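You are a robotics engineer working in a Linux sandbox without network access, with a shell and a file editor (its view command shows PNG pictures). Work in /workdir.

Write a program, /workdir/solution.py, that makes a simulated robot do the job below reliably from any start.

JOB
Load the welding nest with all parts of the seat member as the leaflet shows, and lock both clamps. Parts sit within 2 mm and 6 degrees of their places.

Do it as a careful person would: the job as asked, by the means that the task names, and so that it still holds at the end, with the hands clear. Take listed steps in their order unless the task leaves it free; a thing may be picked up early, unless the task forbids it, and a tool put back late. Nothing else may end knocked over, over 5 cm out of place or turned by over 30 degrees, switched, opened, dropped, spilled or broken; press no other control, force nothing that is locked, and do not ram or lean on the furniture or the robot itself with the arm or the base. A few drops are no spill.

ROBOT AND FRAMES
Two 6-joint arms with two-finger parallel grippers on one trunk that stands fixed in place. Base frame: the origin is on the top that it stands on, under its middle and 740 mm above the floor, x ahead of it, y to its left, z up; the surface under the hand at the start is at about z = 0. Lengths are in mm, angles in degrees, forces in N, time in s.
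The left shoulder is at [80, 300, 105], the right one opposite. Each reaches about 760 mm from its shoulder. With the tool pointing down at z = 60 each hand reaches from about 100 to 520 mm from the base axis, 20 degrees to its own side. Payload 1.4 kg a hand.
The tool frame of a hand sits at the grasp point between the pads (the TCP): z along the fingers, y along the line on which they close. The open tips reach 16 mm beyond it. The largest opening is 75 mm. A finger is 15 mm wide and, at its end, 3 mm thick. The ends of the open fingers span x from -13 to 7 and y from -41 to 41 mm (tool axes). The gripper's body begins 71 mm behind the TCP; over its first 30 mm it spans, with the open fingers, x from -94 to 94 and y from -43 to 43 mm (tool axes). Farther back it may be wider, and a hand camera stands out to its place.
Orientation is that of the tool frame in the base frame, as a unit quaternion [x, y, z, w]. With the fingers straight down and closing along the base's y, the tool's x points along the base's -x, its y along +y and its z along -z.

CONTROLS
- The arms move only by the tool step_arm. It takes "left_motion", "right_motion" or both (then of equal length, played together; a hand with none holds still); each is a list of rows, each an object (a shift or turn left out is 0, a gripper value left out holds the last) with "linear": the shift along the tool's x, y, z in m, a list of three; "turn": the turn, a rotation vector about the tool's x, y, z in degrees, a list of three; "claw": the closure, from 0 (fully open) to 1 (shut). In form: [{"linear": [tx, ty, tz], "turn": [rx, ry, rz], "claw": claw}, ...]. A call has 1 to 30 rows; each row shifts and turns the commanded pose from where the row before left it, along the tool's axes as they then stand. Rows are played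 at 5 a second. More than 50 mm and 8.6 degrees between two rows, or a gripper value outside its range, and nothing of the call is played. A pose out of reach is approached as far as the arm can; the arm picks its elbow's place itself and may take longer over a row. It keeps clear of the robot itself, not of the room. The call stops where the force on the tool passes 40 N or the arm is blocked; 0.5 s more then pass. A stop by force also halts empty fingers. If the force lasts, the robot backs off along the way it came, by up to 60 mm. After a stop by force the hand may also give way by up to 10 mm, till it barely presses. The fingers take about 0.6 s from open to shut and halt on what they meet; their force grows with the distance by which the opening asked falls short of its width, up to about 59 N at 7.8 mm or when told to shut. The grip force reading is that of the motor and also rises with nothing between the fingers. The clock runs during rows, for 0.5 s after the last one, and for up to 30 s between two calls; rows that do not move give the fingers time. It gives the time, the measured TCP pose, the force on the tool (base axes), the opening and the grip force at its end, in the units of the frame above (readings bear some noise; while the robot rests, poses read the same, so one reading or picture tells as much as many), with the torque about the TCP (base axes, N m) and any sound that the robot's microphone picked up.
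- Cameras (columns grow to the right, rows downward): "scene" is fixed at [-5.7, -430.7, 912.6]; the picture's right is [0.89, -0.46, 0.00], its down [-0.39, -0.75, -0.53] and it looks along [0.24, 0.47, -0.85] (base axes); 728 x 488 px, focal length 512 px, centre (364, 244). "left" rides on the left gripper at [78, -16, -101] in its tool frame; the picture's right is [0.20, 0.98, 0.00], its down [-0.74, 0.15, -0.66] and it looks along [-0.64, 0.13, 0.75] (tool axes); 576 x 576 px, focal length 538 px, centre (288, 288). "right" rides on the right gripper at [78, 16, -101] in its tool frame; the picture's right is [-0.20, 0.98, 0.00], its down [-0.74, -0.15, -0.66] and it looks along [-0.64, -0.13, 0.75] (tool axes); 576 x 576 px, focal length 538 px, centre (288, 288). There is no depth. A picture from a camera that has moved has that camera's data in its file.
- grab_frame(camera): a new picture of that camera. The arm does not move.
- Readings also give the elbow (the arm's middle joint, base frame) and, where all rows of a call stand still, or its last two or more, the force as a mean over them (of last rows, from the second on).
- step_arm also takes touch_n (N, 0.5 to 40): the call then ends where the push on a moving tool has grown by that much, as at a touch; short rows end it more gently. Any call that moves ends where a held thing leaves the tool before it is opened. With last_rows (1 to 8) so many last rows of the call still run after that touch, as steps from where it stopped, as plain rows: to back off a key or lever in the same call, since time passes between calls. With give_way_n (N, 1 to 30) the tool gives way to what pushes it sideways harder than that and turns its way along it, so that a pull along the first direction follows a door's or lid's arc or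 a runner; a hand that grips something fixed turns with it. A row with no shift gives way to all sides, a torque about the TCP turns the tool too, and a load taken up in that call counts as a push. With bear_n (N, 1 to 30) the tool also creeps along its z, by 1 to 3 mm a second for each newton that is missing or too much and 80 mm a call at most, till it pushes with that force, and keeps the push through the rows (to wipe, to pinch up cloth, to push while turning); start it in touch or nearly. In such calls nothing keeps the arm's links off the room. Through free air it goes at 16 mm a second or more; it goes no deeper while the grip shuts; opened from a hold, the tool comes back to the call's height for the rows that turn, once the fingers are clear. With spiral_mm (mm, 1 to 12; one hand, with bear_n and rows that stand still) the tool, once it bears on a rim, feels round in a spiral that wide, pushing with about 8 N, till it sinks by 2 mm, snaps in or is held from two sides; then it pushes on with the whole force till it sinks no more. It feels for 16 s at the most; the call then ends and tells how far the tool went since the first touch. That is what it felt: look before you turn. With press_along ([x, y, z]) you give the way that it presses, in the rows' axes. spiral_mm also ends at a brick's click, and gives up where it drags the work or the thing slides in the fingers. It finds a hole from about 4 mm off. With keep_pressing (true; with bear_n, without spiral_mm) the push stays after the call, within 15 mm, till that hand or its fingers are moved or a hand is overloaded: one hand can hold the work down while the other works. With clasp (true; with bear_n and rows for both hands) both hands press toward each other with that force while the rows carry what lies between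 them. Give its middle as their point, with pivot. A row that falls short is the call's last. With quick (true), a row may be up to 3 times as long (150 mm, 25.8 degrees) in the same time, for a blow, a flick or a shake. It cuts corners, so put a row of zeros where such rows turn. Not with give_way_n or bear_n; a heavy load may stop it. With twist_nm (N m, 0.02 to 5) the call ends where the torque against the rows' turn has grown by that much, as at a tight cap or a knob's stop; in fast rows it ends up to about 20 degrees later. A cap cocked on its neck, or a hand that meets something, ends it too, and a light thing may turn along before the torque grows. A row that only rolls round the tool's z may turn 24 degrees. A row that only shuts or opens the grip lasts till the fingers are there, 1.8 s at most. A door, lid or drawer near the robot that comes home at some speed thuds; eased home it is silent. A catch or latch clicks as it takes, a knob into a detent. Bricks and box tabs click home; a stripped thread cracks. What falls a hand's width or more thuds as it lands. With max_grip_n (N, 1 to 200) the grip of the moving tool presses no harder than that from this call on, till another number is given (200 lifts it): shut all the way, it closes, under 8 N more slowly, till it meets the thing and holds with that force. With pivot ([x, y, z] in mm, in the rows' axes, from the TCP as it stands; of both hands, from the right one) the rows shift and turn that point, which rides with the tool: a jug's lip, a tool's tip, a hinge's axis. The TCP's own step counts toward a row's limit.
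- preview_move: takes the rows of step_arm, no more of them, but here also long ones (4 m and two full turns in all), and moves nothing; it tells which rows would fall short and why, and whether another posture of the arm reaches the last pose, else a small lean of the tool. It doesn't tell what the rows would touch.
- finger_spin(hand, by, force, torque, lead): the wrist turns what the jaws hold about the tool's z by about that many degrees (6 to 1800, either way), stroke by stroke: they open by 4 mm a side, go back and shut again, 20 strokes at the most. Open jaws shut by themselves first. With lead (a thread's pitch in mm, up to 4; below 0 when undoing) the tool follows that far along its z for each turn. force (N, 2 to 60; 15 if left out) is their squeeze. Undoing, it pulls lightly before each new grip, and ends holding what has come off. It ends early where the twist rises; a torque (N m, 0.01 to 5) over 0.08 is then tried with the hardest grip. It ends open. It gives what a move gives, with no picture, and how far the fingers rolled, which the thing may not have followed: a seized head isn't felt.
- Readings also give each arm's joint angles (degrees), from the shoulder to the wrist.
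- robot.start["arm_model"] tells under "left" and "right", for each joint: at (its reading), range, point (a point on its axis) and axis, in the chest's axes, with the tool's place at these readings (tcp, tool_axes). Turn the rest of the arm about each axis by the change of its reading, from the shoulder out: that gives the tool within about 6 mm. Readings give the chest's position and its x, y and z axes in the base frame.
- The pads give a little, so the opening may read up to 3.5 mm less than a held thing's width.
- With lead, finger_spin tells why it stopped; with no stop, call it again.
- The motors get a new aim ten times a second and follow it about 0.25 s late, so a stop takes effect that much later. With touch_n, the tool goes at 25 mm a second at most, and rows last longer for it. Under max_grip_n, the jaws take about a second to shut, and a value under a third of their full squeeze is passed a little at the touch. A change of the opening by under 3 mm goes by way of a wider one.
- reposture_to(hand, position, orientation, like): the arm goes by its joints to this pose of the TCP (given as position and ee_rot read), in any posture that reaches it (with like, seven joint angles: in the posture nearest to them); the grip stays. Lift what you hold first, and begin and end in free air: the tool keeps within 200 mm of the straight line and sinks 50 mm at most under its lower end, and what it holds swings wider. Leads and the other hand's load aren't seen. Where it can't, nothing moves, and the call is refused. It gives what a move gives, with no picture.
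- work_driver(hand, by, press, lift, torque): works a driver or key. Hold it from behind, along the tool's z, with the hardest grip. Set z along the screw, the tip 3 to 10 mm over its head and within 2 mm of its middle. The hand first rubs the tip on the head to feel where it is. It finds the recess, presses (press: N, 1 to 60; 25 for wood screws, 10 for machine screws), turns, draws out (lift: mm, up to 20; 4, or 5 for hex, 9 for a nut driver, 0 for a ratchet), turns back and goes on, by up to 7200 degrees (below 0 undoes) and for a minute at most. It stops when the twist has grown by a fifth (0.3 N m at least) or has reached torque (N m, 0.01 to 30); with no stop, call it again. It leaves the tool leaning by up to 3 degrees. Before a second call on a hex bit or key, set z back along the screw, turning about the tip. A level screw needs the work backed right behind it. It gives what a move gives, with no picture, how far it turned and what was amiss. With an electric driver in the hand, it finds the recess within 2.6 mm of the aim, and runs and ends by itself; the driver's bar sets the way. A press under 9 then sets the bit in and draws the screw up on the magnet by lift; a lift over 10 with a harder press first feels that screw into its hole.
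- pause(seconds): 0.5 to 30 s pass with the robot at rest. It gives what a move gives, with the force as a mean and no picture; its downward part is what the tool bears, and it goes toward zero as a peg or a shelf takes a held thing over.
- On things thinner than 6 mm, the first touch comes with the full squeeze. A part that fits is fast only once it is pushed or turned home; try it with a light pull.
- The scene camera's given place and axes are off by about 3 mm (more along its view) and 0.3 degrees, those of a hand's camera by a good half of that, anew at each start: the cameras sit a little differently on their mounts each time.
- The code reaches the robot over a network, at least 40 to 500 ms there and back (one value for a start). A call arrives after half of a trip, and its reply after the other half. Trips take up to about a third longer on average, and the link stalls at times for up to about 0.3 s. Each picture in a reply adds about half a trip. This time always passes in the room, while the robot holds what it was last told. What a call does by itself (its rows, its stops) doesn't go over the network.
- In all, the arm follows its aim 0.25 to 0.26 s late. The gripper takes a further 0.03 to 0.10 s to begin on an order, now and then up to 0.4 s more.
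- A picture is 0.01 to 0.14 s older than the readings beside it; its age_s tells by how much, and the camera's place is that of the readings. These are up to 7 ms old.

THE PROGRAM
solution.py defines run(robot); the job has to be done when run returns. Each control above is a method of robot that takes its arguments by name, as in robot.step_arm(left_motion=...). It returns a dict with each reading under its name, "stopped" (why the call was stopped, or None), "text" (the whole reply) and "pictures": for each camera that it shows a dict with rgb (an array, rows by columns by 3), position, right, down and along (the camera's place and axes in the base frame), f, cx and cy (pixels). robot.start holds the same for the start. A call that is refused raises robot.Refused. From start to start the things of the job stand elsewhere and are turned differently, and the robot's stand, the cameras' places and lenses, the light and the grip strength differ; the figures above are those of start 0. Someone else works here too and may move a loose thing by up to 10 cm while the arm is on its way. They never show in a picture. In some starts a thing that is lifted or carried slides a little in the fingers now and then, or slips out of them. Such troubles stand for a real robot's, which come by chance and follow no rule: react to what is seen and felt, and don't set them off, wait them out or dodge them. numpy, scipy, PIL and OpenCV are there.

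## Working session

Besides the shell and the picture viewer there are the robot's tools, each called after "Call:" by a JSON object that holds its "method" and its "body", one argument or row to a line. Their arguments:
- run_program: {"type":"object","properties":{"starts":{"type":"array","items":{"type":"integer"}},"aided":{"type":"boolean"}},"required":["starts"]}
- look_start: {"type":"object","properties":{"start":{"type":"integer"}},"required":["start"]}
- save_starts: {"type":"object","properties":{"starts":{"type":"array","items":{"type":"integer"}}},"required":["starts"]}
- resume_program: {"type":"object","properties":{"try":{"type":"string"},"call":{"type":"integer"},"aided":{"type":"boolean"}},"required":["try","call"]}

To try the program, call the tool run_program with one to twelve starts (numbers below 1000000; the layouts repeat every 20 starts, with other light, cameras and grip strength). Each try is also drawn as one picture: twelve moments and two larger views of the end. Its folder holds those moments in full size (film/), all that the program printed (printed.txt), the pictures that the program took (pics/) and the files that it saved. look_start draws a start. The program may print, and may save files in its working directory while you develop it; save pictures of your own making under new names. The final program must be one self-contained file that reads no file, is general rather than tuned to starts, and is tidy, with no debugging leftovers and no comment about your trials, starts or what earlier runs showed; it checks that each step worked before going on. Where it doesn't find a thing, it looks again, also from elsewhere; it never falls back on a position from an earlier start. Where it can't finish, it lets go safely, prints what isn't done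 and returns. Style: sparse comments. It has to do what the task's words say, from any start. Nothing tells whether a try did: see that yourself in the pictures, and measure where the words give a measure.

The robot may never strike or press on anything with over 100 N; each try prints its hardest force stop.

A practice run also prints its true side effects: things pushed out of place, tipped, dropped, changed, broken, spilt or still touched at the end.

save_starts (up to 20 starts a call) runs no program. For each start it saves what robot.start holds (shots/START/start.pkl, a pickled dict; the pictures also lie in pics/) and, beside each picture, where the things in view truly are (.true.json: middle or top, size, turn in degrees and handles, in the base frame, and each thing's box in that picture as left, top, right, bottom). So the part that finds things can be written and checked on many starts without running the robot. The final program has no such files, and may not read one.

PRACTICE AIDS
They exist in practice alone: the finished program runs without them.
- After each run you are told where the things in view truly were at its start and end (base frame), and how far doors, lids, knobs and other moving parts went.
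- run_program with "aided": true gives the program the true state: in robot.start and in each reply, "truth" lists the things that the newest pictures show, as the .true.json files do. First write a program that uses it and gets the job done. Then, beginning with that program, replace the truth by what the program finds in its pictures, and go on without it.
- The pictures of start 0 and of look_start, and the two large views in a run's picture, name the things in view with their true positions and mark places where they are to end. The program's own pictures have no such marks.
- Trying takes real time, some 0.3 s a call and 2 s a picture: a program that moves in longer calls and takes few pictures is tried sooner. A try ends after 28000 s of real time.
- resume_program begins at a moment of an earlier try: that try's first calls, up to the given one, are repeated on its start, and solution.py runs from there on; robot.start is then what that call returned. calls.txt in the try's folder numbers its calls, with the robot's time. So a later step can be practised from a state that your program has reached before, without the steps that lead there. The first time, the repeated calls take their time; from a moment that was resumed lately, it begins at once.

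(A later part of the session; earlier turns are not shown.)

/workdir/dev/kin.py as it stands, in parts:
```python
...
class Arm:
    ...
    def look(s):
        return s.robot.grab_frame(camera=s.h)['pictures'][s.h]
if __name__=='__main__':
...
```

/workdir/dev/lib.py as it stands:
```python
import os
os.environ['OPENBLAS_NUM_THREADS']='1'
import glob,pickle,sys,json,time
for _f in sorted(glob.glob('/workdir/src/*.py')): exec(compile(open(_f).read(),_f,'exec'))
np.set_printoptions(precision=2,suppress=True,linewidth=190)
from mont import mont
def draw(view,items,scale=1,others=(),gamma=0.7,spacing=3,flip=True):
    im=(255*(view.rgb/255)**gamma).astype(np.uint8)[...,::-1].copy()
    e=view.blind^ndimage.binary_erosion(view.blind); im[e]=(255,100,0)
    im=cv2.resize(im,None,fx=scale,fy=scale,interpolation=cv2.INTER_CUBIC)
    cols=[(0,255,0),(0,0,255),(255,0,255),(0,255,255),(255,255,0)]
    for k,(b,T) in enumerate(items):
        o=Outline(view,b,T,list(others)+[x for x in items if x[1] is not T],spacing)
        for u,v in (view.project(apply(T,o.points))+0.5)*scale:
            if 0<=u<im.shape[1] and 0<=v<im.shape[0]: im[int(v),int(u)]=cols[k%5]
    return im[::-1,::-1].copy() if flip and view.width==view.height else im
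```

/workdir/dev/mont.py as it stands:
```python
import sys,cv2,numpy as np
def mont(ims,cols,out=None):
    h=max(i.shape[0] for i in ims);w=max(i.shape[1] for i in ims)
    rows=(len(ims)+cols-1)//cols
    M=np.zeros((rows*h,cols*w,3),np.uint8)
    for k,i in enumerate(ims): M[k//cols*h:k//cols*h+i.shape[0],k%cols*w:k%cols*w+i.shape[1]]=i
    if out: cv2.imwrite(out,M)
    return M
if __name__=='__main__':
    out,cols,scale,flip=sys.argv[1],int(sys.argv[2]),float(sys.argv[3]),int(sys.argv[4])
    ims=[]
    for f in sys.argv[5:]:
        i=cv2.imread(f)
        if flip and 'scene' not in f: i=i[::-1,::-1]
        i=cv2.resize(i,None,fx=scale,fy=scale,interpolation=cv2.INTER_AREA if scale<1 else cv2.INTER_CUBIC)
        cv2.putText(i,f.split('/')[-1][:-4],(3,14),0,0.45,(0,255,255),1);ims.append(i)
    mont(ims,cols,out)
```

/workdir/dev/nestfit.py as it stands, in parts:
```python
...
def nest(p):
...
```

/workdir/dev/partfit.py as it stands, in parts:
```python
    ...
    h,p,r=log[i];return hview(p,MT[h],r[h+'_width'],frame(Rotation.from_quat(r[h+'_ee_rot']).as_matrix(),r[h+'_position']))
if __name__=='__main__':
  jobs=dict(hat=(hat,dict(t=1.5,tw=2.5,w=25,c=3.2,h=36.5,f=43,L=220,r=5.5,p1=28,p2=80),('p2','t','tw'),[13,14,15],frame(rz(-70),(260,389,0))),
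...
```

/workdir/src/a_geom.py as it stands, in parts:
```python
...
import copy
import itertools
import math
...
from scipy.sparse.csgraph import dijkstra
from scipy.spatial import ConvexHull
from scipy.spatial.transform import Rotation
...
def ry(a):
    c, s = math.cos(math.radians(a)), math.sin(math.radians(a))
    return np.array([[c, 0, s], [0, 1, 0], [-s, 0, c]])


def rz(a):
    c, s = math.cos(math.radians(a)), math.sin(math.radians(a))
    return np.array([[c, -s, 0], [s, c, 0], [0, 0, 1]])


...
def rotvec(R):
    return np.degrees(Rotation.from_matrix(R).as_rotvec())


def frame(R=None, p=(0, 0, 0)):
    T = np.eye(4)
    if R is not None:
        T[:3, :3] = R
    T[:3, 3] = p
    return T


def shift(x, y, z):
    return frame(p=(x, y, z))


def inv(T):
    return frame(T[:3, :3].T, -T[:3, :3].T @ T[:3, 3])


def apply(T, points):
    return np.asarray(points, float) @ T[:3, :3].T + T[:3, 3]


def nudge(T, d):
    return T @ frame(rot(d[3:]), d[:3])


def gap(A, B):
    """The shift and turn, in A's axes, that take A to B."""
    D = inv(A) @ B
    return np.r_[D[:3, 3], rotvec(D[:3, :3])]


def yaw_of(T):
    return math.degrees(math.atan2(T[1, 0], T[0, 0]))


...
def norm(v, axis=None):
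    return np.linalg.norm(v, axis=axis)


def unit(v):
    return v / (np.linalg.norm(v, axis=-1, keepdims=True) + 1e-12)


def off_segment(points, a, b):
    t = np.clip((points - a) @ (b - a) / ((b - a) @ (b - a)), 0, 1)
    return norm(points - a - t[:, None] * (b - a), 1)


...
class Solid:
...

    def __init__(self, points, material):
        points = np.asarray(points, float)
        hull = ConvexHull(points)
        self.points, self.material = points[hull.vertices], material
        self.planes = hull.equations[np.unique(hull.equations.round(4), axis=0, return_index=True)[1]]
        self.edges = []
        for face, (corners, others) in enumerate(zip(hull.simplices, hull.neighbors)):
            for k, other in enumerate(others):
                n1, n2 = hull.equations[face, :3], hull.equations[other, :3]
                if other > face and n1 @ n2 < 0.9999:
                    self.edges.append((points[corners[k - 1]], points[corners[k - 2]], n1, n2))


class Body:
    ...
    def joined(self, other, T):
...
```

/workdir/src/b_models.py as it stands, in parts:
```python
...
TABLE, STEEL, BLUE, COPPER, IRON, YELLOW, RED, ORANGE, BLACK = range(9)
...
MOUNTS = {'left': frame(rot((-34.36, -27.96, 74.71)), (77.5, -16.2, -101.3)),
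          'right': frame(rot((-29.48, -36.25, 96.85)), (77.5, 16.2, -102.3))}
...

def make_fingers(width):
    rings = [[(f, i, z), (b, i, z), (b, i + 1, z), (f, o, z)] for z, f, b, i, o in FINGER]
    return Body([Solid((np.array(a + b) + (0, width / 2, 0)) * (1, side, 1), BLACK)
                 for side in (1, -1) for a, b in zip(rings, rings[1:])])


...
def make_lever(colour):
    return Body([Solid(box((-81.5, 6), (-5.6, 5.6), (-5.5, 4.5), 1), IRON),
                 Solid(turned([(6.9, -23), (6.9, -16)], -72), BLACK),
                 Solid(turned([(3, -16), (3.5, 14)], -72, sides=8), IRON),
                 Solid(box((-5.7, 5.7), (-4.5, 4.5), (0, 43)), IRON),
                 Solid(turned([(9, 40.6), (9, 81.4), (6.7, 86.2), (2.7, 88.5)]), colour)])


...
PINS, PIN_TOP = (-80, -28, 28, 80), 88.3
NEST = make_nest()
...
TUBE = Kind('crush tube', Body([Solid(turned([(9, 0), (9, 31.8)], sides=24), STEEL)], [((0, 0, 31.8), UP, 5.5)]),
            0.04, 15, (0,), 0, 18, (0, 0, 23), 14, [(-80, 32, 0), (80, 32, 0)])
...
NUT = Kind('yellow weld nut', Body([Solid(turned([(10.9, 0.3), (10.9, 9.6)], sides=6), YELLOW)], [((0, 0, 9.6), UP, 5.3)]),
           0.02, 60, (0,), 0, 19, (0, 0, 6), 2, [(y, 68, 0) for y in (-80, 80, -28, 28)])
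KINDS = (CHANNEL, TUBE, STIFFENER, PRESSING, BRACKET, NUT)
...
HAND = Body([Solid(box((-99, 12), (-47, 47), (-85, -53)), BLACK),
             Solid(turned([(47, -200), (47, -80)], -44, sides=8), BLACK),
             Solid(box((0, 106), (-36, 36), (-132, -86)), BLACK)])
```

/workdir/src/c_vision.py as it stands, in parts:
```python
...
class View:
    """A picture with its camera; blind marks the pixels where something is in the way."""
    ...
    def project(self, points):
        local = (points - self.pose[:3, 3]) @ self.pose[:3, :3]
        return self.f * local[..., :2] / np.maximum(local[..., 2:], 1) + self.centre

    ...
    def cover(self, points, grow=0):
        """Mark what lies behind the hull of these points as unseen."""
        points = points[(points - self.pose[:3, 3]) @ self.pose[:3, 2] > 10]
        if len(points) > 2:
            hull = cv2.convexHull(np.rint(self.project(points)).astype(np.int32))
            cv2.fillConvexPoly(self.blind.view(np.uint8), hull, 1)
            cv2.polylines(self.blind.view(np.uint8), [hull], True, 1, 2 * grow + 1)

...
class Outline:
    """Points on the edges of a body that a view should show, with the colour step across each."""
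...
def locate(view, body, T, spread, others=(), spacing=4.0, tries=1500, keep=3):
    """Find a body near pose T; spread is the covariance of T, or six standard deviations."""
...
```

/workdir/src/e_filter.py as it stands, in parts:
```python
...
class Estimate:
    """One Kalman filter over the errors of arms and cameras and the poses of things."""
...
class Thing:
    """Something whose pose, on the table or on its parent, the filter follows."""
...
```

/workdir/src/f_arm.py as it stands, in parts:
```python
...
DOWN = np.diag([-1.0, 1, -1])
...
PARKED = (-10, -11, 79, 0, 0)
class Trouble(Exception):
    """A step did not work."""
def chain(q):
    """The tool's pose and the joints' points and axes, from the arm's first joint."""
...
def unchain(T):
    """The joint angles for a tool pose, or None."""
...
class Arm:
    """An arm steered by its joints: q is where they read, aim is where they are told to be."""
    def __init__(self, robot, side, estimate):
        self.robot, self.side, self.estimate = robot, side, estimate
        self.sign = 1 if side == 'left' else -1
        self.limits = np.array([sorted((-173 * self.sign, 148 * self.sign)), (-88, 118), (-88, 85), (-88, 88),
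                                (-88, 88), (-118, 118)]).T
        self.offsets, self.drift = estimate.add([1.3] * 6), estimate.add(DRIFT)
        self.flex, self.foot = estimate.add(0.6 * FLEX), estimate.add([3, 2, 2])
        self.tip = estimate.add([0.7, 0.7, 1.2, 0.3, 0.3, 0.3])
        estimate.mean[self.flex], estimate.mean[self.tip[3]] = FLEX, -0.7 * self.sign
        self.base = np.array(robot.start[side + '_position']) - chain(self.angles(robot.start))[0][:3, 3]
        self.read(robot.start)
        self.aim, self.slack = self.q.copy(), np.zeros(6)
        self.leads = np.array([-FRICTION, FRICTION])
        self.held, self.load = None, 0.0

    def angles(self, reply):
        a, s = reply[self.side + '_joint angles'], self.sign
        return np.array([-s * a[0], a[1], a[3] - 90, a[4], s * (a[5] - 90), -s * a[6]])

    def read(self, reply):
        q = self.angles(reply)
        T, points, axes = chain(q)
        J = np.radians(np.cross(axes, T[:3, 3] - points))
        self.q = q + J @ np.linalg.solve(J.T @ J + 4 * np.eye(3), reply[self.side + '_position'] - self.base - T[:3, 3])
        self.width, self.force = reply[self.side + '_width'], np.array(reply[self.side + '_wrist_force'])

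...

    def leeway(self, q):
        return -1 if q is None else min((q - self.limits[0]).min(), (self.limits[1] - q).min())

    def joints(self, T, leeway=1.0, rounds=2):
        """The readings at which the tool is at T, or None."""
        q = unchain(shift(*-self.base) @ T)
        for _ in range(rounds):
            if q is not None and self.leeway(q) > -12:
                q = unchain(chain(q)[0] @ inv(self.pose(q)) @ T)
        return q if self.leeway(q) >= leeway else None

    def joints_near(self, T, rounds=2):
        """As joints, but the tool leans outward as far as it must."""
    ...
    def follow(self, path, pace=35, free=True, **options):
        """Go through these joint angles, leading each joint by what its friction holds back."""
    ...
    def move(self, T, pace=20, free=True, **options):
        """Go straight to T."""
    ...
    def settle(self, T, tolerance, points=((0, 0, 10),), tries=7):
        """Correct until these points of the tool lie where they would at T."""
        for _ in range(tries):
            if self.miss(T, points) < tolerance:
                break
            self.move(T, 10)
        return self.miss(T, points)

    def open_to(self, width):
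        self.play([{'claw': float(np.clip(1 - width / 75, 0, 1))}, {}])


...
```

View /workdir/tmp/m.png

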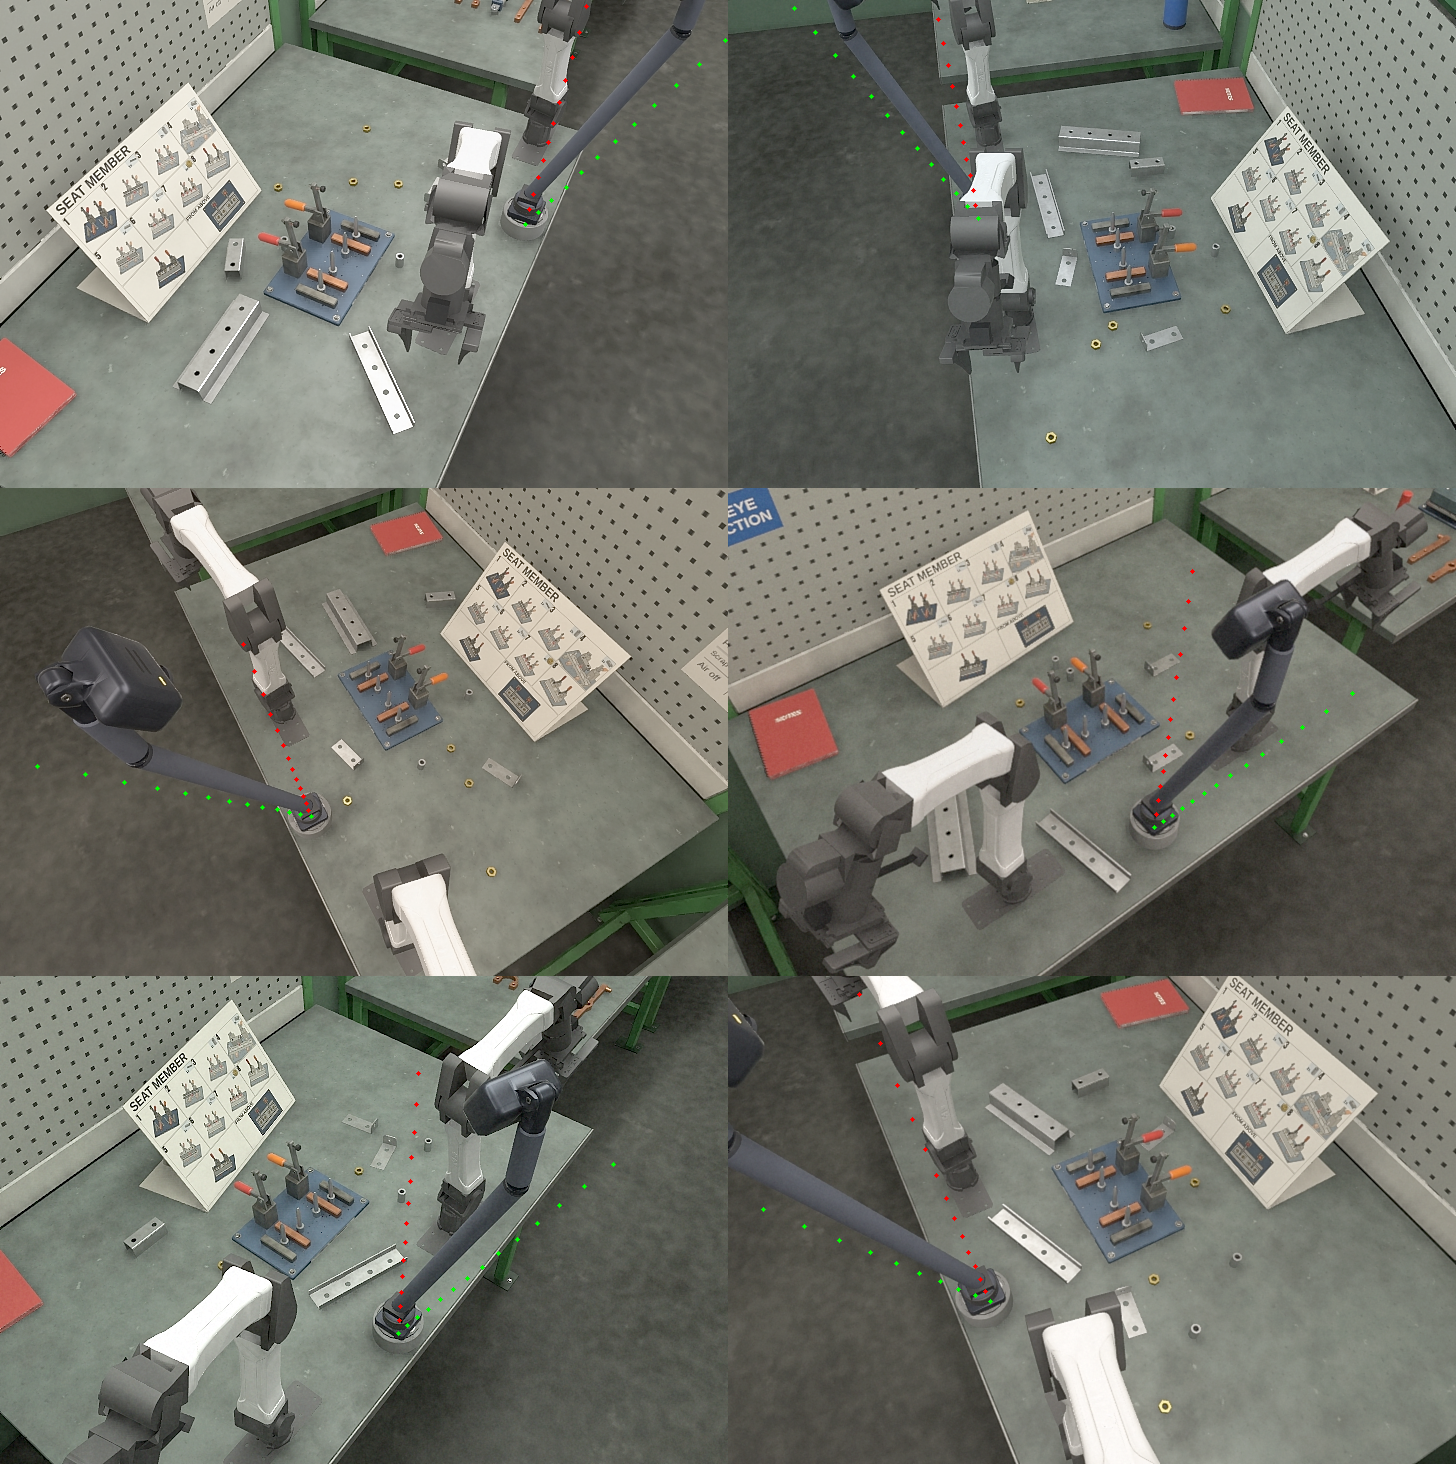

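```bash
cd /workdir; python3 - <<'E'
s=open('src/f_arm.py').read()
s=s.replace('''np.array([sorted((-173 * self.sign, 148 * self.sign)), (-88, 118), (-88, 85), (-88, 88),
                                (-88, 88), (-118, 118)]).T''','''np.array([(-147, 147), (-87, 117), (-87, 84), (-87.4, 87.4), (-87, 87), (-117, 117)]).T''')
s=s.replace("self.base = np.array(robot.start[side + '_position']) - chain(self.angles(robot.start))[0][:3, 3]","self.base = np.rint(robot.start[side + '_position'] - chain(self.angles(robot.start))[0][:3, 3])")
s=s.replace('''    def leeway(self''','''    def links(self, q=None):
        """The arm as capsules: both ends and a radius."""
        points = self.base + chain(self.q if q is None else q)[1]
        return [(points[1], points[2], 45), (points[2], points[3], 52), (points[3], points[4], 48)]

    def column(self):
        return self.base * (1, 1, 0), self.base, 50

    def leeway(self''')
open('src/f_arm.py','w').write(s)
s=open('src/b_models.py').read()
s=s.replace("def make_fingers(width):","@functools.lru_cache(None)\ndef make_fingers(width):")
s+='''TRUNK = [((0, 0, -10), (0, 0, 20), 54), ((0, 0, 50), (-125, 0, 460), 26), ((-125, 0, 460), (-130, 0, 640), 32),
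         ((-130, 0, 640), (-70, 0, 630), 78)]


@functools.lru_cache(None)
def make_hand(width):
    return HAND.joined(make_fingers(width), np.eye(4))


def capsule_cloud(a, b, radius):
    ball = unit(np.array([p for p in itertools.product((-1, 0, 1), repeat=3) if any(p)], float))
    return (np.linspace(a, b, 2 + int(norm(np.subtract(b, a)) / 35))[:, None] + radius * ball).reshape(-1, 3)
'''
open('src/b_models.py','w').write(s)
s=open('src/a_geom.py').read()
s=s.replace("import itertools","import functools\nimport itertools")
open('src/a_geom.py','w').write(s)
E
cat > src/g_room.py <<'E'
# ---------------------------------------------------------------- keeping clear

class Room:
    """The points that one arm has to keep clear of."""

    POSTURES = ((-10, -11, 79), (-16, 14, 78), (-33, 30, 84), (-38, 0, 84), (14, -32, 80), (8, -12, 82))

    def __init__(self, arm, clouds):
        self.arm, self.cloud = arm, np.vstack(clouds)
        self.tall = self.cloud[self.cloud[:, 2] > 95]
        self.cloud = np.vstack([self.cloud, capsule_cloud(*arm.column())])

    def clearance(self, q, hand):
        """How far the hand is from things, and how far above the table."""
        T, links = self.arm.pose(q), self.arm.links(q)
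        corners = apply(T, hand.points)
        near = self.cloud[((self.cloud > corners.min(0) - 60) & (self.cloud < corners.max(0) + 60)).all(1)]
        gaps = [hand.distance(apply(inv(T), near)), off_segment(corners, *links[0][:2]) - 35]
        gaps += [off_segment(self.tall, a, b) - radius for a, b, radius in links]
        return np.concatenate(gaps).min(initial=60), corners[:, 2].min()

    def effort(self, exact, rough, hand):
        """How awkward it is to work at the exact poses, coming from the rough one."""
        qs = []
        for T in exact:
            qs.append(self.arm.joints(T, 2.5, 1))
            if qs[-1] is None:
                return math.inf
        above = self.arm.joints_near(rough, 1)
        if above is None or np.abs(above - qs[-1]).max() > 60:
            return math.inf
        gaps, heights = np.array([self.clearance(q, hand) for q in [*qs, (above + qs[-1]) / 2, above]]).T
        gaps[-2:] -= (3, 8)
        if min(gaps.min(), heights.min()) < 0.5:
            return math.inf
        stretch = max(0, -50 - min(q[2] for q in qs))
        return 30 / min(map(self.arm.leeway, qs)) + 60 / (1 + min(gaps.min(), 25)) + stretch / 8

    def passable(self, a, b, hand, ends):
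        length = np.abs(b - a) @ (9, 9, 9, 6, 5, 3)
        s = 0
        while s < length:
            q = a + (b - a) * s / length
            need = min(22, *(gap_there - 2 + 0.8 * np.abs(q - end).max() for end, gap_there in ends))
            spare = min(self.clearance(q, hand)) - need
            if spare < 0:
                return False
            s += 20 + 1.5 * spare
        return True

    def route(self, goal, hand):
        start = self.arm.q
        ends = [(q, min(self.clearance(q, hand))) for q in (start, goal)]
        nodes = [start, goal]
        for q, lift in itertools.product((start, goal), (40, 90)):
            T = self.arm.pose(q)
            nodes += [self.arm.joints_near(X, 1) for X in (shift(0, 0, lift) @ T, T @ shift(0, 0, -lift))]
        swings, rolls = (start[0], (start[0] + goal[0]) / 2, goal[0]), (start[5], goal[5])
        nodes += [np.r_[swing, posture, 0, roll] for swing in swings for posture in self.POSTURES for roll in rolls]
        nodes = np.array([q for q in nodes if q is not None])
        lengths = norm((nodes[:, None] - nodes) * (1.5, 1.5, 1.5, 1, 1, 0.5), 2) + 8
        checked = set()
        while True:
            before = dijkstra(lengths, indices=0, return_predecessors=True)[1]
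            if before[1] < 0:
                raise Trouble('no free way')
            path = [1]
            while path[0]:
                path.insert(0, before[path[0]])
            for a, b in sorted(set(zip(path, path[1:])) - checked):
                if not self.passable(nodes[a], nodes[b], hand, ends):
                    lengths[a, b] = lengths[b, a] = 0
                    break
                checked.add((a, b))
            else:
                return list(nodes[path[1:]])
E
cat > src/h_cell.py <<'E'
# ---------------------------------------------------------------- the bench

IN_HAND = np.array([2.5, 0.5, 2.5, 0.7, 3.5, 1.0])
PLAY = np.array([1.0, 1.0, 1.5, 0.7, 0.7, 1.5])


def on_table(place, turn):
    return np.array([place, place, 0.2, 0.1, 0.1, turn])


class Part(Thing):
    def __init__(self, estimate, kind):
        super().__init__(estimate, kind.body, None, np.zeros(6))
        self.kind, self.seat = kind, None

    def put(self, pose, spread, parent=None):
        super().put(pose, spread * (1, 1, 1, 1, 1, self.kind is not TUBE), parent)

    def loose(self):
        return self.base is not None and self.parent is None


class Clamp:
    def __init__(self, name, y, colour):
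        self.name, self.y, self.body, self.angle = name, y, make_lever(colour), 98

    def local(self, angle=None):
        return frame(ry(self.angle if angle is None else angle), (72, self.y, 93))


class Bench:
    """The arms, the cameras and what is known of the things."""

    def __init__(self, robot):
        self.robot, self.estimate = robot, Estimate()
        self.arms = [Arm(robot, side, self.estimate) for side in ('left', 'right')]
        self.cameras = {arm.side: Thing(self.estimate, None, MOUNTS[arm.side], np.zeros(6), arm) for arm in self.arms}
        self.cameras['scene'] = Thing(self.estimate, None, View(robot.start['pictures']['scene']).pose,
                                      [3, 3, 6, 0.3, 0.3, 0.3])
        self.nest = Thing(self.estimate, NEST, None, np.zeros(6))
        self.clamps = [Clamp('red clamp', 54, RED), Clamp('orange clamp', -54, ORANGE)]
        self.parts = [Part(self.estimate, kind) for kind in KINDS for _ in kind.seats]
        self.clutter = np.zeros((0, 3))
        self.dress_nest()

    def dress_nest(self, without=None):
        """Model the nest with its levers and the parts that sit in it."""
        self.nest.body = NEST
        for clamp in self.clamps:
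            if clamp is not without:
                self.nest.body = self.nest.body.joined(clamp.body, clamp.local())
        for part in self.parts:
            if part.seat is not None and part is not without:
                self.nest.body = self.nest.body.joined(part.body, part.seat)

    def things(self, *without):
        apart = [part for part in self.parts if part.seat is None]
        return [thing for thing in [self.nest, *apart] if thing.base is not None and thing not in without]

    def room(self, arm, *without):
        other = self.other(arm)
        q = other.q if other.held else self.parking(other)
        clouds = [thing.cloud() for thing in self.things(arm.held, *without)]
        clouds += [capsule_cloud(*capsule) for capsule in [*TRUNK, other.column(), *other.links(q)]]
        return Room(arm, [*clouds, self.clutter, apply(other.pose(q), make_hand(75).points)])

    def other(self, arm):
        return self.arms[arm is self.arms[0]]

    def parking(self, arm, swing=100):
        return np.r_[arm.sign * swing, PARKED]

    def park(self, arm, swing=100):
        if np.abs(arm.q - self.parking(arm, swing)).max() > 5:
            self.travel(arm, self.parking(arm, swing))

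    def travel(self, arm, goal):
        if goal is None:
            raise Trouble('out of reach')
        hand = make_hand(round(arm.width))
        if arm.held:
            hand = hand.joined(arm.held.kind.hull, arm.held.local())
        arm.follow(self.room(arm).route(goal, hand), 28 if arm.held else 40)

    def look(self, name):
        camera = self.cameras[name]
        view = View(self.robot.grab_frame(camera=name)['pictures'][name], camera.pose())
        view.camera = camera
        for capsule in TRUNK:
            view.cover(capsule_cloud(*capsule))
        for arm in self.arms:
            own = arm.side == name
            hand = make_fingers(round(arm.width)) if own else make_hand(75)
            for solid in hand.solids:
                view.cover(apply(arm.pose(), solid.points), 5)
            if own:
                view.blind[500:] = True
            for capsule in [arm.column()] + ([] if own else arm.links()):
                view.cover(capsule_cloud(*capsule))
        return view

    def observe(self, view, thing, least=0.5, **search):
        return self.estimate.observe(view, view.camera, thing, self.things(thing), least, **search)

    def find_fingers(self, arm):
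        """Measure how the hand's camera sits on its mount."""
        view = View(self.robot.grab_frame(camera=arm.side)['pictures'][arm.side], MOUNTS[arm.side])
        view.blind[400:] = True
        fit = locate(view, make_fingers(round(arm.width)), np.eye(4), [1.5, 1.5, 1.5, 0.1, 0.1, 0.1])
        self.cameras[arm.side].base = inv(fit.pose) @ MOUNTS[arm.side]
        return fit
E
cat > src/i_job.py <<'E'
# ---------------------------------------------------------------- handling parts

def grasps(kind):
    """Tool poses in a part's frame, each with how awkward it is."""
    tips = np.array([(7, 0, 16), (-7, 0, 16), (-13, 0, 9), (-31, 0, -14)])
    for pitch in (0, 10, -10, 20, -20, 30, -30, 38, -38):
        for turn in (0, 180) if kind.period == 360 else (0,):
            T = frame(rz(turn) @ ry(-pitch) @ DOWN, kind.hold)
            spare = apply(T, tips)[:, 2].min() - kind.tips
            yield T @ shift(0, 0, spare / math.cos(math.radians(pitch))), (pitch / 16) ** 2


def opening(kind):
    return min(75, kind.width + 22)


def back(T, distance):
    return T @ shift(0, 0, -distance)


def up(T, height):
    return shift(0, 0, height) @ T


def headroom(kind, grasp):
    """How far the hand has to draw back for its fingers to be above the part."""
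    return (kind.body.high[2] - kind.tips + 8) / -grasp[2, 2]


class Job(Bench):
    def table_effort(self, room, kind, pose, grasp):
        T = pose @ grasp
        return room.effort([T, back(T, headroom(kind, grasp))], back(T, 70), make_hand(opening(kind)))

    def nest_effort(self, room, kind, pose, grasp):
        T = pose @ grasp
        return room.effort([T, up(T, kind.rise + 5)], up(T, PIN_TOP + 22 - pose[2, 3]), make_hand(kind.width + 8))

    def options(self, measure, room, kind, pose):
        """For each grasp, the least effort and the turn of the part's frame that gives it."""
        return [min(((measure(room, kind, pose @ turn, grasp) + cost / 2, turn) for turn in kind.turns),
                    key=lambda option: option[0]) for grasp, cost in grasps(kind)]

    def plan(self, part, seat):
        """Choose arm, turn of the part's frame, grasp, and a seat or else a stop on the table."""
        kind, hands = part.kind, [grasp for grasp, _ in grasps(part.kind)]
        rooms = [self.room(arm, part) for arm in self.arms]
        takes = [self.options(self.table_effort, room, kind, part.pose()) for room in rooms]
        gives = [self.options(self.nest_effort, room, kind, self.nest.pose() @ seat) for room in rooms]
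        take, give = (np.array([[effort for effort, _ in row] for row in rows]) for rows in (takes, gives))
        best, stop = take + give, None
        if best.min() > 45 and np.isfinite(take.min() + give.min()):
            for pose in itertools.islice(self.free_places(part, take.min(1), give.min(1)), 12):
                there = np.array([[effort for effort, _ in self.options(self.table_effort, room, kind, pose)]
                                  for room in rooms])
                total = take + there + (there + give).min() + 15
                if total.min() < best.min():
                    best, stop = total, pose
                if best.min() < take.min() + give.min() + 35:
                    break
        if not np.isfinite(best.min()):
            raise Trouble(f'no way to take the {kind.name} to its place')
        a, g = np.unravel_index(best.argmin(), best.shape)
        if stop is not None:
            stop = stop @ self.options(self.table_effort, rooms[a], kind, stop)[g][1]
        return self.arms[a], takes[a][g][1], hands[g], seat @ gives[a][g][1], stop

    def free_places(self, part, take, give):
        """Poses on the bare table, the handiest for both arms first."""
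        first, second = self.arms[take.argmin()], self.arms[give.argmin()]
        cloud = self.room(first, part).cloud
        cloud = cloud[cloud[:, 2] < 200]
        grid = np.array(list(itertools.product(range(100, 520, 20), range(-560, 561, 20))), float)
        gaps = cKDTree(cloud[:, :2]).query(grid)[0]
        tall = cKDTree(cloud[cloud[:, 2] > 50, :2]).query(grid)[0]
        cost = sum(((norm(grid - arm.base[:2], 1) - 300) / 60) ** 2 for arm in (first, second))
        cost += 250 / (gaps + 1) + 400 / (tall + 1) + norm(grid - part.pose()[:2, 3], 1) / 300
        tried = []
        for x, y in grid[np.argsort(cost)][:500]:
            for yaw in range(0, part.kind.period, 30):
                pose = frame(rz(yaw), (x, y, 0))
                flat = apply(inv(pose), cloud * (1, 1, 0) + (0, 0, 5))
                fresh = all(norm(np.subtract((x, y, 2 * yaw), old)) > 55 for old in tried)
                if fresh and part.kind.hull.distance(flat).min() > 18:
                    tried.append((x, y, 2 * yaw))
                    yield pose

    def sight(self, arm, part):
        view = self.look(arm.side)
        self.see_nest(view)
        if self.observe(view, part).score < 0.5:
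            raise Trouble(f'the {part.kind.name} is not where it was')

    def see_nest(self, view):
        if len(Outline(view, self.nest.body, self.nest.pose(), [(t.body, t.pose()) for t in self.things(self.nest)])) > 60:
            return self.observe(view, self.nest, 0.45).score >= 0.45
        return False

    def pick(self, arm, part, turn, grasp):
        kind = part.kind
        arm.open_to(opening(kind))
        for distance, tolerance in ((headroom(kind, grasp), 2.5), (2, 1.5)):
            T = back(part.pose() @ turn @ grasp, distance)
            arm.move(T, 15)
            arm.settle(T, tolerance)
            self.sight(arm, part)
        arm.settle(part.pose() @ turn @ grasp, 0.8 if kind is NUT else 1.2)
        offset = gap(part.pose() @ turn @ grasp, arm.pose()) * (1, 0, 1, 0, 1, 0)
        arm.open_to(0)
        if abs(arm.width - kind.width + 1) > 4:
            arm.open_to(opening(kind))
            arm.move(back(arm.pose(), 60))
            raise Trouble(f'the fingers missed the {kind.name}')
        part.put(inv(nudge(grasp, offset)), IN_HAND, arm)
        arm.held, arm.load = part, kind.mass
        arm.move(back(arm.pose(), 55), 15)
        self.check_hold(arm)

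    def check_hold(self, arm):
        part = arm.held
        view = self.look(arm.side)
        part.put(part.local(), IN_HAND, arm)
        if self.observe(view, part).score < 0.5:
            raise Trouble(f'the {part.kind.name} is not seen in the fingers')
        return self.see_nest(view)

    def let_go(self, arm, width, parent=None):
        part, pose = arm.held, arm.held.pose()
        arm.held, arm.load = None, 0.0
        arm.open_to(width)
        if parent:
            part.put(inv(parent.pose()) @ pose, PLAY, parent)
        else:
            part.put(frame(rz(yaw_of(pose)), pose[:3, 3] * (1, 1, 0)), on_table(3, 3))

    def set_down(self, arm, pose):
        part = arm.held
        self.travel(arm, arm.joints_near(back(pose @ inv(part.local()), 60)))
        self.check_hold(arm)
        T = pose @ inv(part.local())
        arm.move(up(T, 8), 15)
        arm.settle(up(T, 6), 2.5, apply(part.local(), part.kind.hull.points))
        arm.move(up(T, -1), 5, False)
        self.let_go(arm, opening(part.kind))
        arm.move(back(T, 65))

    def insert(self, arm, seat):
        part = arm.held
        kind = part.kind

        def goal(height):
            return self.nest.pose() @ up(seat, height) @ inv(part.local())

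        def holes():
            return apply(part.local(), kind.holes)

        def height():
            return (apply(inv(self.nest.pose() @ seat) @ part.pose(), kind.holes) - kind.holes)[:, 2].mean()

        self.travel(arm, arm.joints_near(goal(PIN_TOP + 22 - seat[2, 3])))
        self.check_hold(arm)
        for _ in range(4):
            arm.move(goal(kind.rise + 9), 12)
            arm.settle(goal(kind.rise + 7), 2.0, holes())
            self.check_hold(arm)
            arm.settle(goal(kind.rise + 4), 0.9, holes(), 10)
            level = kind.rise + 4
            while level > -2:
                level = max(-2, level - (4 if level > kind.rise - 12 else 10))
                arm.move(goal(level), 8, level > kind.rise - 2)
                if height() > level + 7:
                    break
            if height() < 2.5:
                self.let_go(arm, kind.width + 9, self.nest)
                arm.move(up(arm.pose(), PIN_TOP + 15 - seat[2, 3]), 15)
                return
        raise Trouble(f'the {kind.name} does not go onto the pins')

    def check_seat(self, arm, part, seat):
        view = self.look(arm.side)
        part.put(seat, PLAY, self.nest)
        self.see_nest(view)
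        self.observe(view, part)
        part.seat = seat
        self.dress_nest()

    def load(self, kind, seat):
        part = min((p for p in self.parts if p.kind is kind and p.loose()),
                   key=lambda p: norm((p.pose() - self.nest.pose() @ seat)[:2, 3]))
        for _ in range(8):
            arm, turn, grasp, target, stop = self.plan(part, seat)
            self.park(self.other(arm))
            expected = part.pose() @ turn
            if arm.width < 70:
                arm.open_to(75)
            self.travel(arm, arm.joints_near(back(expected @ grasp, 70)))
            self.sight(arm, part)
            effort = self.table_effort(self.room(arm, part), kind, part.pose() @ turn, grasp)
            if norm(gap(expected, part.pose() @ turn)) > 25 or math.isinf(effort):
                continue
            self.pick(arm, part, turn, grasp)
            if stop is None:
                self.insert(arm, target)
                self.check_seat(arm, part, seat)
                return
            self.set_down(arm, stop)
        raise Trouble(f'the {kind.name} could not be loaded')

    def work(self):
        for arm in self.arms:
            self.find_fingers(arm)
            arm.follow([np.r_[arm.q[0], PARKED], self.parking(arm)], 40)
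        self.survey()
        for kind in KINDS:
            for seat in kind.seats:
                self.load(kind, seat)
        for arm in self.arms:
            self.park(arm)


def run(robot):
    Job(robot).work()
E
sed -i 's/from scipy.spatial import ConvexHull/from scipy.spatial import ConvexHull, cKDTree/' src/a_geom.py
cat > dev/hooks.py <<'E'


# ================================================================ development hooks
import pickle,time,os,traceback
np.set_printoptions(precision=1,suppress=True,linewidth=200)
LOG=dict(moves=[],scenes=[],views=[]);CUR={'n':0,'truth':None,'clock':0,'k':0}
def P(*a): print(f"[{CUR['n']} t{CUR['clock']:.0f} c{time.process_time():.0f}]",*a,flush=True)
class Spy:
    def __init__(s,r): s.r=r;s.start=r.start;s.Refused=r.Refused
    def __getattr__(s,n):
        def f(**k):
            CUR['n']+=1;x=getattr(s.r,n)(**k);CUR['clock']=x.get('clock',CUR['clock'])
            if n=='grab_frame': CUR['truth']=x.get('truth')
            extra=[l for l in x['text'].split('\n') if l and not l.startswith(('left','right','chest','clock'))]
            if n!='grab_frame' and (x['stopped'] or extra): P('  REPLY',x['stopped'],extra)
            return x
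        return f
def name_of(t): return t.kind.name.split()[-1] if hasattr(t,'kind') else 'nest' if len(t.body.solids)>8 else 'lever'
def show(T): return np.r_[T[:3,3],rotvec(rz(-yaw_of(T))@T[:3,:3])[:2],yaw_of(T)]
def overlay(view,items,tag):
    im=(255*(view.rgb/255)**.75).astype(np.uint8)[...,::-1].copy()
    im[view.blind^ndimage.binary_erosion(view.blind)]=(255,100,0)
    for px,col in items:
        for u,v in np.rint(px).astype(int):
            if 0<=u<im.shape[1] and 0<=v<im.shape[0]: im[v,u]=col
    if view.width==view.height: im=im[::-1,::-1].copy()
    cv2.putText(im,tag,(3,14),0,.45,(0,255,255),1)
    os.makedirs('ov',exist_ok=True);cv2.imwrite(f"ov/{view.n:03d}.jpg",im,[cv2.IMWRITE_JPEG_QUALITY,93])
def wrapm(cls,name):
    def deco(f):
        old=getattr(cls,name,None);setattr(cls,name,lambda s,*a,**k:f(old,s,*a,**k))
    return deco
@wrapm(Bench,'look')
def _(old,s,name):
    v=old(s,name);v.n=CUR['n'];v.items=[];v.tag=str(v.n);v.truth=CUR['truth']
    LOG['views'].append(dict(n=v.n,name=name,pose=v.pose,blind=np.packbits(v.blind),truth=v.truth,q=[a.q for a in s.arms],w=[a.width for a in s.arms],tool=[a.pose() for a in s.arms],obs=[]));v.log=LOG['views'][-1]
    return v
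@wrapm(Bench,'observe')
def _(old,s,view,thing,least=0.5,**k):
    before=thing.pose();cam=view.camera.pose();loc=thing.local();others=[(o.body,o.pose()) for o in s.things(thing)]
    f=old(s,view,thing,least,**k);after=view.pose;view.pose=cam
    view.items.append((view.project(apply(f.pose,Outline(view,thing.body,f.pose,others,3).points)),(0,0,255) if f.score<least else (0,255,0) if thing is s.nest else (255,0,255)))
    view.tag+=f' {name_of(thing)} {f.score:.2f}';overlay(view,view.items,view.tag);view.pose=after
    view.log['obs'].append(dict(name=name_of(thing),score=f.score,count=f.count,cam=cam,before=before,fit=f.pose,held=isinstance(thing.parent,Arm)))
    extra=''
    if view.truth and hasattr(thing,'kind'):
        c=apply(thing.pose(),(thing.body.low+thing.body.high)/2);tr=[t for t in view.truth if t['name']==thing.kind.name]
        if tr and 'nest' in CUR:
            t=min(tr,key=lambda t:norm(t['centre']-c));extra=f"vs truth {apply(CUR['nest']@inv(s.nest.pose()),c)-t['centre']} tilt {t['tilt']}"
    if view.width==view.height or f.score<least or thing is s.nest: P(f'    see {name_of(thing)} {f.score:.2f} n{f.count} d',gap(before,f.pose),extra)
    return f
@wrapm(Arm,'follow')
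def _(old,s,path,*a,**k):
    q0,a0=s.q,s.aim
    try: return old(s,path,*a,**k)
    finally:
        LOG['moves'].append(dict(n=CUR['n'],side=s.side,q0=q0,a0=a0,path=path,q=s.q,aim=s.aim,load=s.load,leads=s.leads.copy(),F=s.force,args=a))
        if path[-1] is not None and CUR.get('verbose'):
            G=s.pose(path[-1]);T=s.pose();P('      at',T[:3,3],'err',T[:3,3]-G[:3,3],rotvec(T[:3,:3]@G[:3,:3].T),'F',s.force,'w',s.width)
@wrapm(Arm,'settle')
def _(old,s,T,tol,*a,**k):
    n=CUR['n'];v=CUR.get('verbose');CUR['verbose']=0;m=old(s,T,tol,*a,**k);CUR['verbose']=v;P(f"    settle {m:.1f}/{tol} in {CUR['n']-n}");return m
@wrapm(Arm,'open_to')
def _(old,s,w,*a,**k):
    r=old(s,w,*a,**k)
    if w==0: P('    width',s.width)
    return r
@wrapm(Job,'plan')
def _(old,s,part,*a):
    r=old(s,part,*a);arm,turn,grasp,target,stop=r[:5]
    P('  plan',name_of(part),show(part.pose()),arm.side,'tool z',grasp[:3,2],'pick q',arm.joints(part.pose()@turn@grasp),'seat' if stop is None else 'stop',show(target if stop is None else stop));return r
def traced(name,verbose=0):
    if not hasattr(Job,name): return
    @wrapm(Job,name)
    def _(old,s,*a,**k):
        P(name.upper(),*[getattr(x,'name',None) or getattr(x,'side','') for x in a]);v=CUR.get('verbose');CUR['verbose']=verbose
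        try: return old(s,*a,**k)
        except Trouble as e: P('  TROUBLE in',name,':',e);raise
        finally: CUR['verbose']=v
for n in('load','pick','set_down','recover','search'): traced(n)
for n in('insert','lock'): traced(n,1)
def true_pose(t,kind):
    R=rz(t['yaw']);return frame(R,(np.array(t['centre'])-R@(kind.body.low+kind.body.high)/2)*(1,1,0))
def truth_survey(s):
    seen=list(s.robot.start['truth'])
    for sw in(140,100):
        for a in s.arms: s.park(a,sw)
        v=s.look('scene');seen+=v.truth
    n=np.array([t for t in seen if t['name']=='red nest clamp'][0]['pivot'])-[72,54,93];CUR['nest']=shift(*n)
    s.nest.put(shift(*n),on_table(5,1));s.observe(v,s.nest,.4)
    rng=np.random.default_rng(0)
    for t in seen:
        for p in s.parts:
            if p.kind.name==t['name']:
                if p.base is None: p.put(nudge(true_pose(t,p.kind),rng.normal(size=6)*[2,2,0,0,0,2]),on_table(4,4));break
                if norm(p.base[:2,3]-t['centre'][:2])<20: break
    LOG['truth']=seen
if not hasattr(Job,'survey') or AIDED_SURVEY: Job.survey=truth_survey
_run=run
@wrapm(Bench,'__init__')
def _(old,s,r): CUR['job']=s;old(s,r)
def run(robot):
    for t in robot.start.get('truth') or []:
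        if t['name']=='red nest clamp': CUR['nest']=shift(*np.array(t['pivot'])-[72,54,93])
    try: (EXPERIMENT or _run)(Spy(robot))
    finally:
        j=CUR['job']
        for a in j.arms: P(a.side,'offsets',j.estimate.mean[a.offsets],'flex',10*j.estimate.mean[a.flex],'foot',j.estimate.mean[a.foot],'tip',j.estimate.mean[a.tip],'leads',a.leads.ravel())
        LOG['mean']=j.estimate.mean;LOG['nest']=j.nest.pose() if j.nest.base is not None else None
        pickle.dump(LOG,open('log.pkl','wb'))
E
cat > dev/build.py <<'E'
import glob,sys
s='\n\n'.join(open(f).read() for f in sorted(glob.glob('/workdir/src/*.py')))
a=sys.argv[1:]
if 'final' not in a:
    s="import os\nos.environ['OPENBLAS_NUM_THREADS']='1'\n"+s+f"\nAIDED_SURVEY={'aided' in a}\nEXPERIMENT=None\n"+open('/workdir/dev/hooks.py').read()
    for x in a:
        if x.endswith('.py'): s+='\n'+open(x).read()
compile(s,'solution.py','exec');open('/workdir/solution.py','w').write(s);print(len(s.split('\n')),'lines')
E
python3 dev/build.py aided
cat > dev/fake.py <<'E'
"""kinematic dry run without pictures"""
import sys,pickle
src=open('/workdir/solution.py').read();exec(src)
class Fake:
    class Refused(Exception): pass
    def __init__(s,n):
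        s.start=pickle.load(open(f'/workdir/shots/{n}/start.pkl','rb'))
        s.start['truth']=sum([l['truth'] for l in pickle.load(open(f'/workdir/runs/006_start{n}/log.pkl','rb')) if l['tag']=='scene'],[])
        import json;s.start['truth']+=json.load(open(f'/workdir/shots/{n}/pics/000_scene.true.json'))['things']
        s.r=dict(s.start);s.A={h:Arm(s,h,Estimate()) for h in('left','right')};s.T={h:chain(a.q)[0] for h,a in s.A.items()}
    def step_arm(s,**k):
        for h,a in s.A.items():
            for row in k.get(h+'_motion',[]):
                d=np.r_[1000*np.array(row.get('linear',[0,0,0])),row.get('turn',[0,0,0])];assert norm(d[:3])<50 and norm(d[3:])<8.6
                s.T[h]=nudge(s.T[h],d);assert a.leeway(unchain(s.T[h]))>-.5
                if 'claw' in row: s.r[h+'_width']=75*(1-row['claw']) or CUR['w']
            q=unchain(s.T[h]);g=a.sign;s.r[h+'_joint angles']=[-g*q[0],q[1],0,q[2]+90,q[3],90+g*q[4],-g*q[5]];s.r[h+'_position']=list(s.T[h][:3,3]+a.base)
        return {**s.r,'stopped':None,'text':''}
    def grab_frame(s,camera): return {**s.start,'stopped':None,'text':''}
Bench.observe=lambda s,v,t,*a,**k:Fit(t.pose(),1,1,100)
Job.see_nest=lambda *a:True
@wrapm(Job,'pick')
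def _(old,s,arm,part,*a): CUR['w']=part.kind.width;return old(s,arm,part,*a)
os.chdir('/workdir/tmp');run(Fake(int(sys.argv[1])))
E
time python3 dev/fake.py 0 2>&1 | grep -v "  at \|settle\|width\|PICK\|INSERT\|LOAD" | cut -c1-220
```

```text
1286 lines
[10 t0 c1]   plan channel [131.8  74.7   0.    0.    0.  -67.3] left tool z [ 0.2  0.  -1. ] pick q [-71.8  -2.9  41.   41.9   0.1  -4.2] seat [  0.   0.  30.   0.   0. -90.]
[40 t0 c3]   plan tube [ 464.9 -150.     0.     0.     0.   172.7] right tool z [ 0.5  0.  -0.9] pick q [19.9 19.7 14.8 24.7  2.1 -2.6] seat [  0. -80.  32.   0.   0.  15.]
[76 t0 c4]   plan tube [ 312.  -232.6    0.     0.     0.   -22.3] left tool z [ 0.5  0.  -0.9] pick q [-64.1  60.9 -55.3  53.   -2.1   2.6] seat [  0.  80.  32.   0.   0. -15.]
[107 t0 c5]   plan stiffener [ 438.5  420.     0.     0.     0.  -176.9] left tool z [ 0.3  0.  -0.9] pick q [18.7 20.6 10.2 39.5 -5.9 14.7] seat [  0.   0.  32.   0.   0. -90.]
[133 t0 c6]   plan pressing [258.  393.2   0.    0.    0.  -70.6] left tool z [ 0.2  0.  -1. ] pick q [ 28.7  -8.4  43.6  52.6   9.8 -80.3] seat [  0.   0.  30.   0.   0. -90.]
[162 t0 c7]   plan bracket [ 229.4 -150.4    0.     0.     0.    84. ] right tool z [ 0.2  0.  -1. ] pick q [ 49.5   3.1  34.8  44.3   6.3 -34. ] stop [ 360. -260.    0.    0.    0.   90.]
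[177 t0 c8] SET_DOWN right 
[183 t0 c8]   plan bracket [ 360.1 -259.8    0.     0.     0.    90. ] right tool z [-0.2  0.  -1. ] pick q [ 13.8  12.2  24.   55.6  -9.9 104. ] seat [  0. -54.  66.   0.   0. -90.]
[209 t0 c8]   TROUBLE in load : no way to take the seat bracket to its place
[209 t0 c8] left offsets [0. 0. 0. 0. 0. 0.] flex [0. 1. 4. 3. 3. 0.] foot [0. 0. 0.] tip [ 0.   0.   0.  -0.7  0.   0. ] leads [-0.   0.1  0.   0.1 -0.1  0.   0.   1.   0.5  0.   0.   0. ]
[209 t0 c8] right offsets [0. 0. 0. 0. 0. 0.] flex [0. 1. 4. 3. 3. 0.] foot [0. 0. 0.] tip [0.  0.  0.  0.7 0.  0. ] leads [-0.   0.1  0.  -0.  -0.  -0.   0.   0.1  0.1  0.   0.   0. ]
Traceback (most recent call last):
  File "/workdir/dev/fake.py", line 24, in <module>
    os.chdir('/workdir/tmp');run(Fake(int(sys.argv[1])))
                             ~~~^^^^^^^^^^^^^^^^^^^^^^^^
  File "<string>", line 1280, in run
  File "<string>", line 1172, in run
  File "<string>", line 1166, in work
  File "<string>", line 1206, in <lambda>
  File "<string>", line 1252, in _
  File "<string>", line 1141, in load
  File "<string>", line 1206, in <lambda>
  File "<string>", line 1245, in _
  File "<string>", line 1012, in plan
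Trouble: no way to take the seat bracket to its place
real	0m8.323s
user	0m8.129s
sys	0m0.143s
```

```bash
cd /workdir; cat > dev/plan0.py <<'E'
from lib import *
def layout(n):
    seen=[]
    for c in('scene','left','right'): seen+=json.load(open(f'/workdir/shots/{n}/pics/000_{c}.true.json'))['things']
    for f in glob.glob('/workdir/runs/*_start*/log.pkl'):
        if int(f.split('start')[1].split('/')[0])%20==n:
            k=int(f.split('/')[3][:3])
            if k==6: seen+=sum([l['truth'] for l in pickle.load(open(f,'rb')) if l['tag']=='scene'],[])
            elif k>9: seen+=pickle.load(open(f,'rb')).get('truth',[])
    return seen
def true_pose(t,kind):
    R=rz(t['yaw']);return frame(R,(np.array(t['centre'])-R@(kind.body.low+kind.body.high)/2)*(1,1,0))
def job(n):
    class R: start=pickle.load(open(f'shots/{n}/start.pkl','rb'))
    s=Job(R);seen=layout(n)
    s.nest.put(shift(*np.array([t for t in seen if t['name']=='red nest clamp'][0]['pivot'])-[72,54,93]),on_table(5,1))
    for t in seen:
        for p in s.parts:
            if p.kind.name==t['name']:
                if p.base is None: p.put(true_pose(t,p.kind),on_table(4,4));break
                if norm(p.base[:2,3]-t['centre'][:2])<20: break
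    return s
if __name__=='__main__':
  for n in range(20):
    s=job(n);out=[]
    for p in s.parts:
        if p.base is None: out.append(p.kind.name.split()[-1]+'?');continue
        e=np.array([[x for x,_ in s.options(s.table_effort,s.room(a,p),p.kind,p.pose())] for a in s.arms])
        if e.min()>12: out.append(f"{p.kind.name.split()[-1]} {e.min():.0f} at {p.pose()[:2,3].round()} rel {(p.pose()-s.nest.pose())[:2,3].round()} yaw {yaw_of(p.pose()):.0f}")
    print(n,s.nest.pose()[:2,3],out,flush=True)
E
time python3 dev/plan0.py
```

```text
0 [315. 100.] ['bracket inf at [499. 206.] rel [184. 106.] yaw 16', 'nut inf at [506.  52.] rel [191. -48.] yaw -76']
1 [315.  50.] ['nut?']
2 [315. 200.] []
3 [315. 300.] ['tube inf at [449. 305.] rel [134.   5.] yaw 179']
4 [315. 300.] ['stiffener inf at [502. 430.] rel [187. 130.] yaw 37', 'nut inf at [463. 261.] rel [148. -39.] yaw -64']
5 [315. 300.] ['nut 33 at [499. 350.] rel [184.  50.] yaw 36', 'nut?']
6 [315. 200.] ['stiffener inf at [539. 410.] rel [224. 210.] yaw -74', 'nut?', 'nut?']
7 [ 315. -200.] ['tube 21 at [ 455. -149.] rel [140.  51.] yaw 118']
8 [315. 300.] ['tube 31 at [457. 258.] rel [142. -42.] yaw 82', 'bracket 37 at [512. 372.] rel [197.  72.] yaw -90', 'nut 17 at [331. 149.] rel [  16. -151.] yaw -2']
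9 [315. 200.] []
10 [ 315. -200.] ['bracket 14 at [ 129. -443.] rel [-186. -243.] yaw 104']
11 [265. -50.] ['nut 17 at [443.  37.] rel [178.  87.] yaw -74', 'nut?']
12 [315. 300.] []
13 [315. 200.] []
14 [315. 200.] ['tube 17 at [476. 186.] rel [161. -14.] yaw -168', 'tube?', 'stiffener inf at [519. 329.] rel [204. 129.] yaw 30']
15 [ 315. -100.] ['stiffener inf at [571. 149.] rel [256. 249.] yaw 88', 'nut?']
16 [315. 100.] ['nut?', 'nut?']
17 [265. 250.] ['tube 16 at [127. 247.] rel [-138.   -3.] yaw 134', 'tube 21 at [446. 224.] rel [181. -26.] yaw 95']
18 [ 315. -200.] ['tube inf at [ 452. -151.] rel [137.  49.] yaw 48']
19 [ 315. -200.] ['stiffener inf at [535. 129.] rel [220. 329.] yaw 61']
real	0m51.669s
user	0m51.345s
sys	0m0.260s
```

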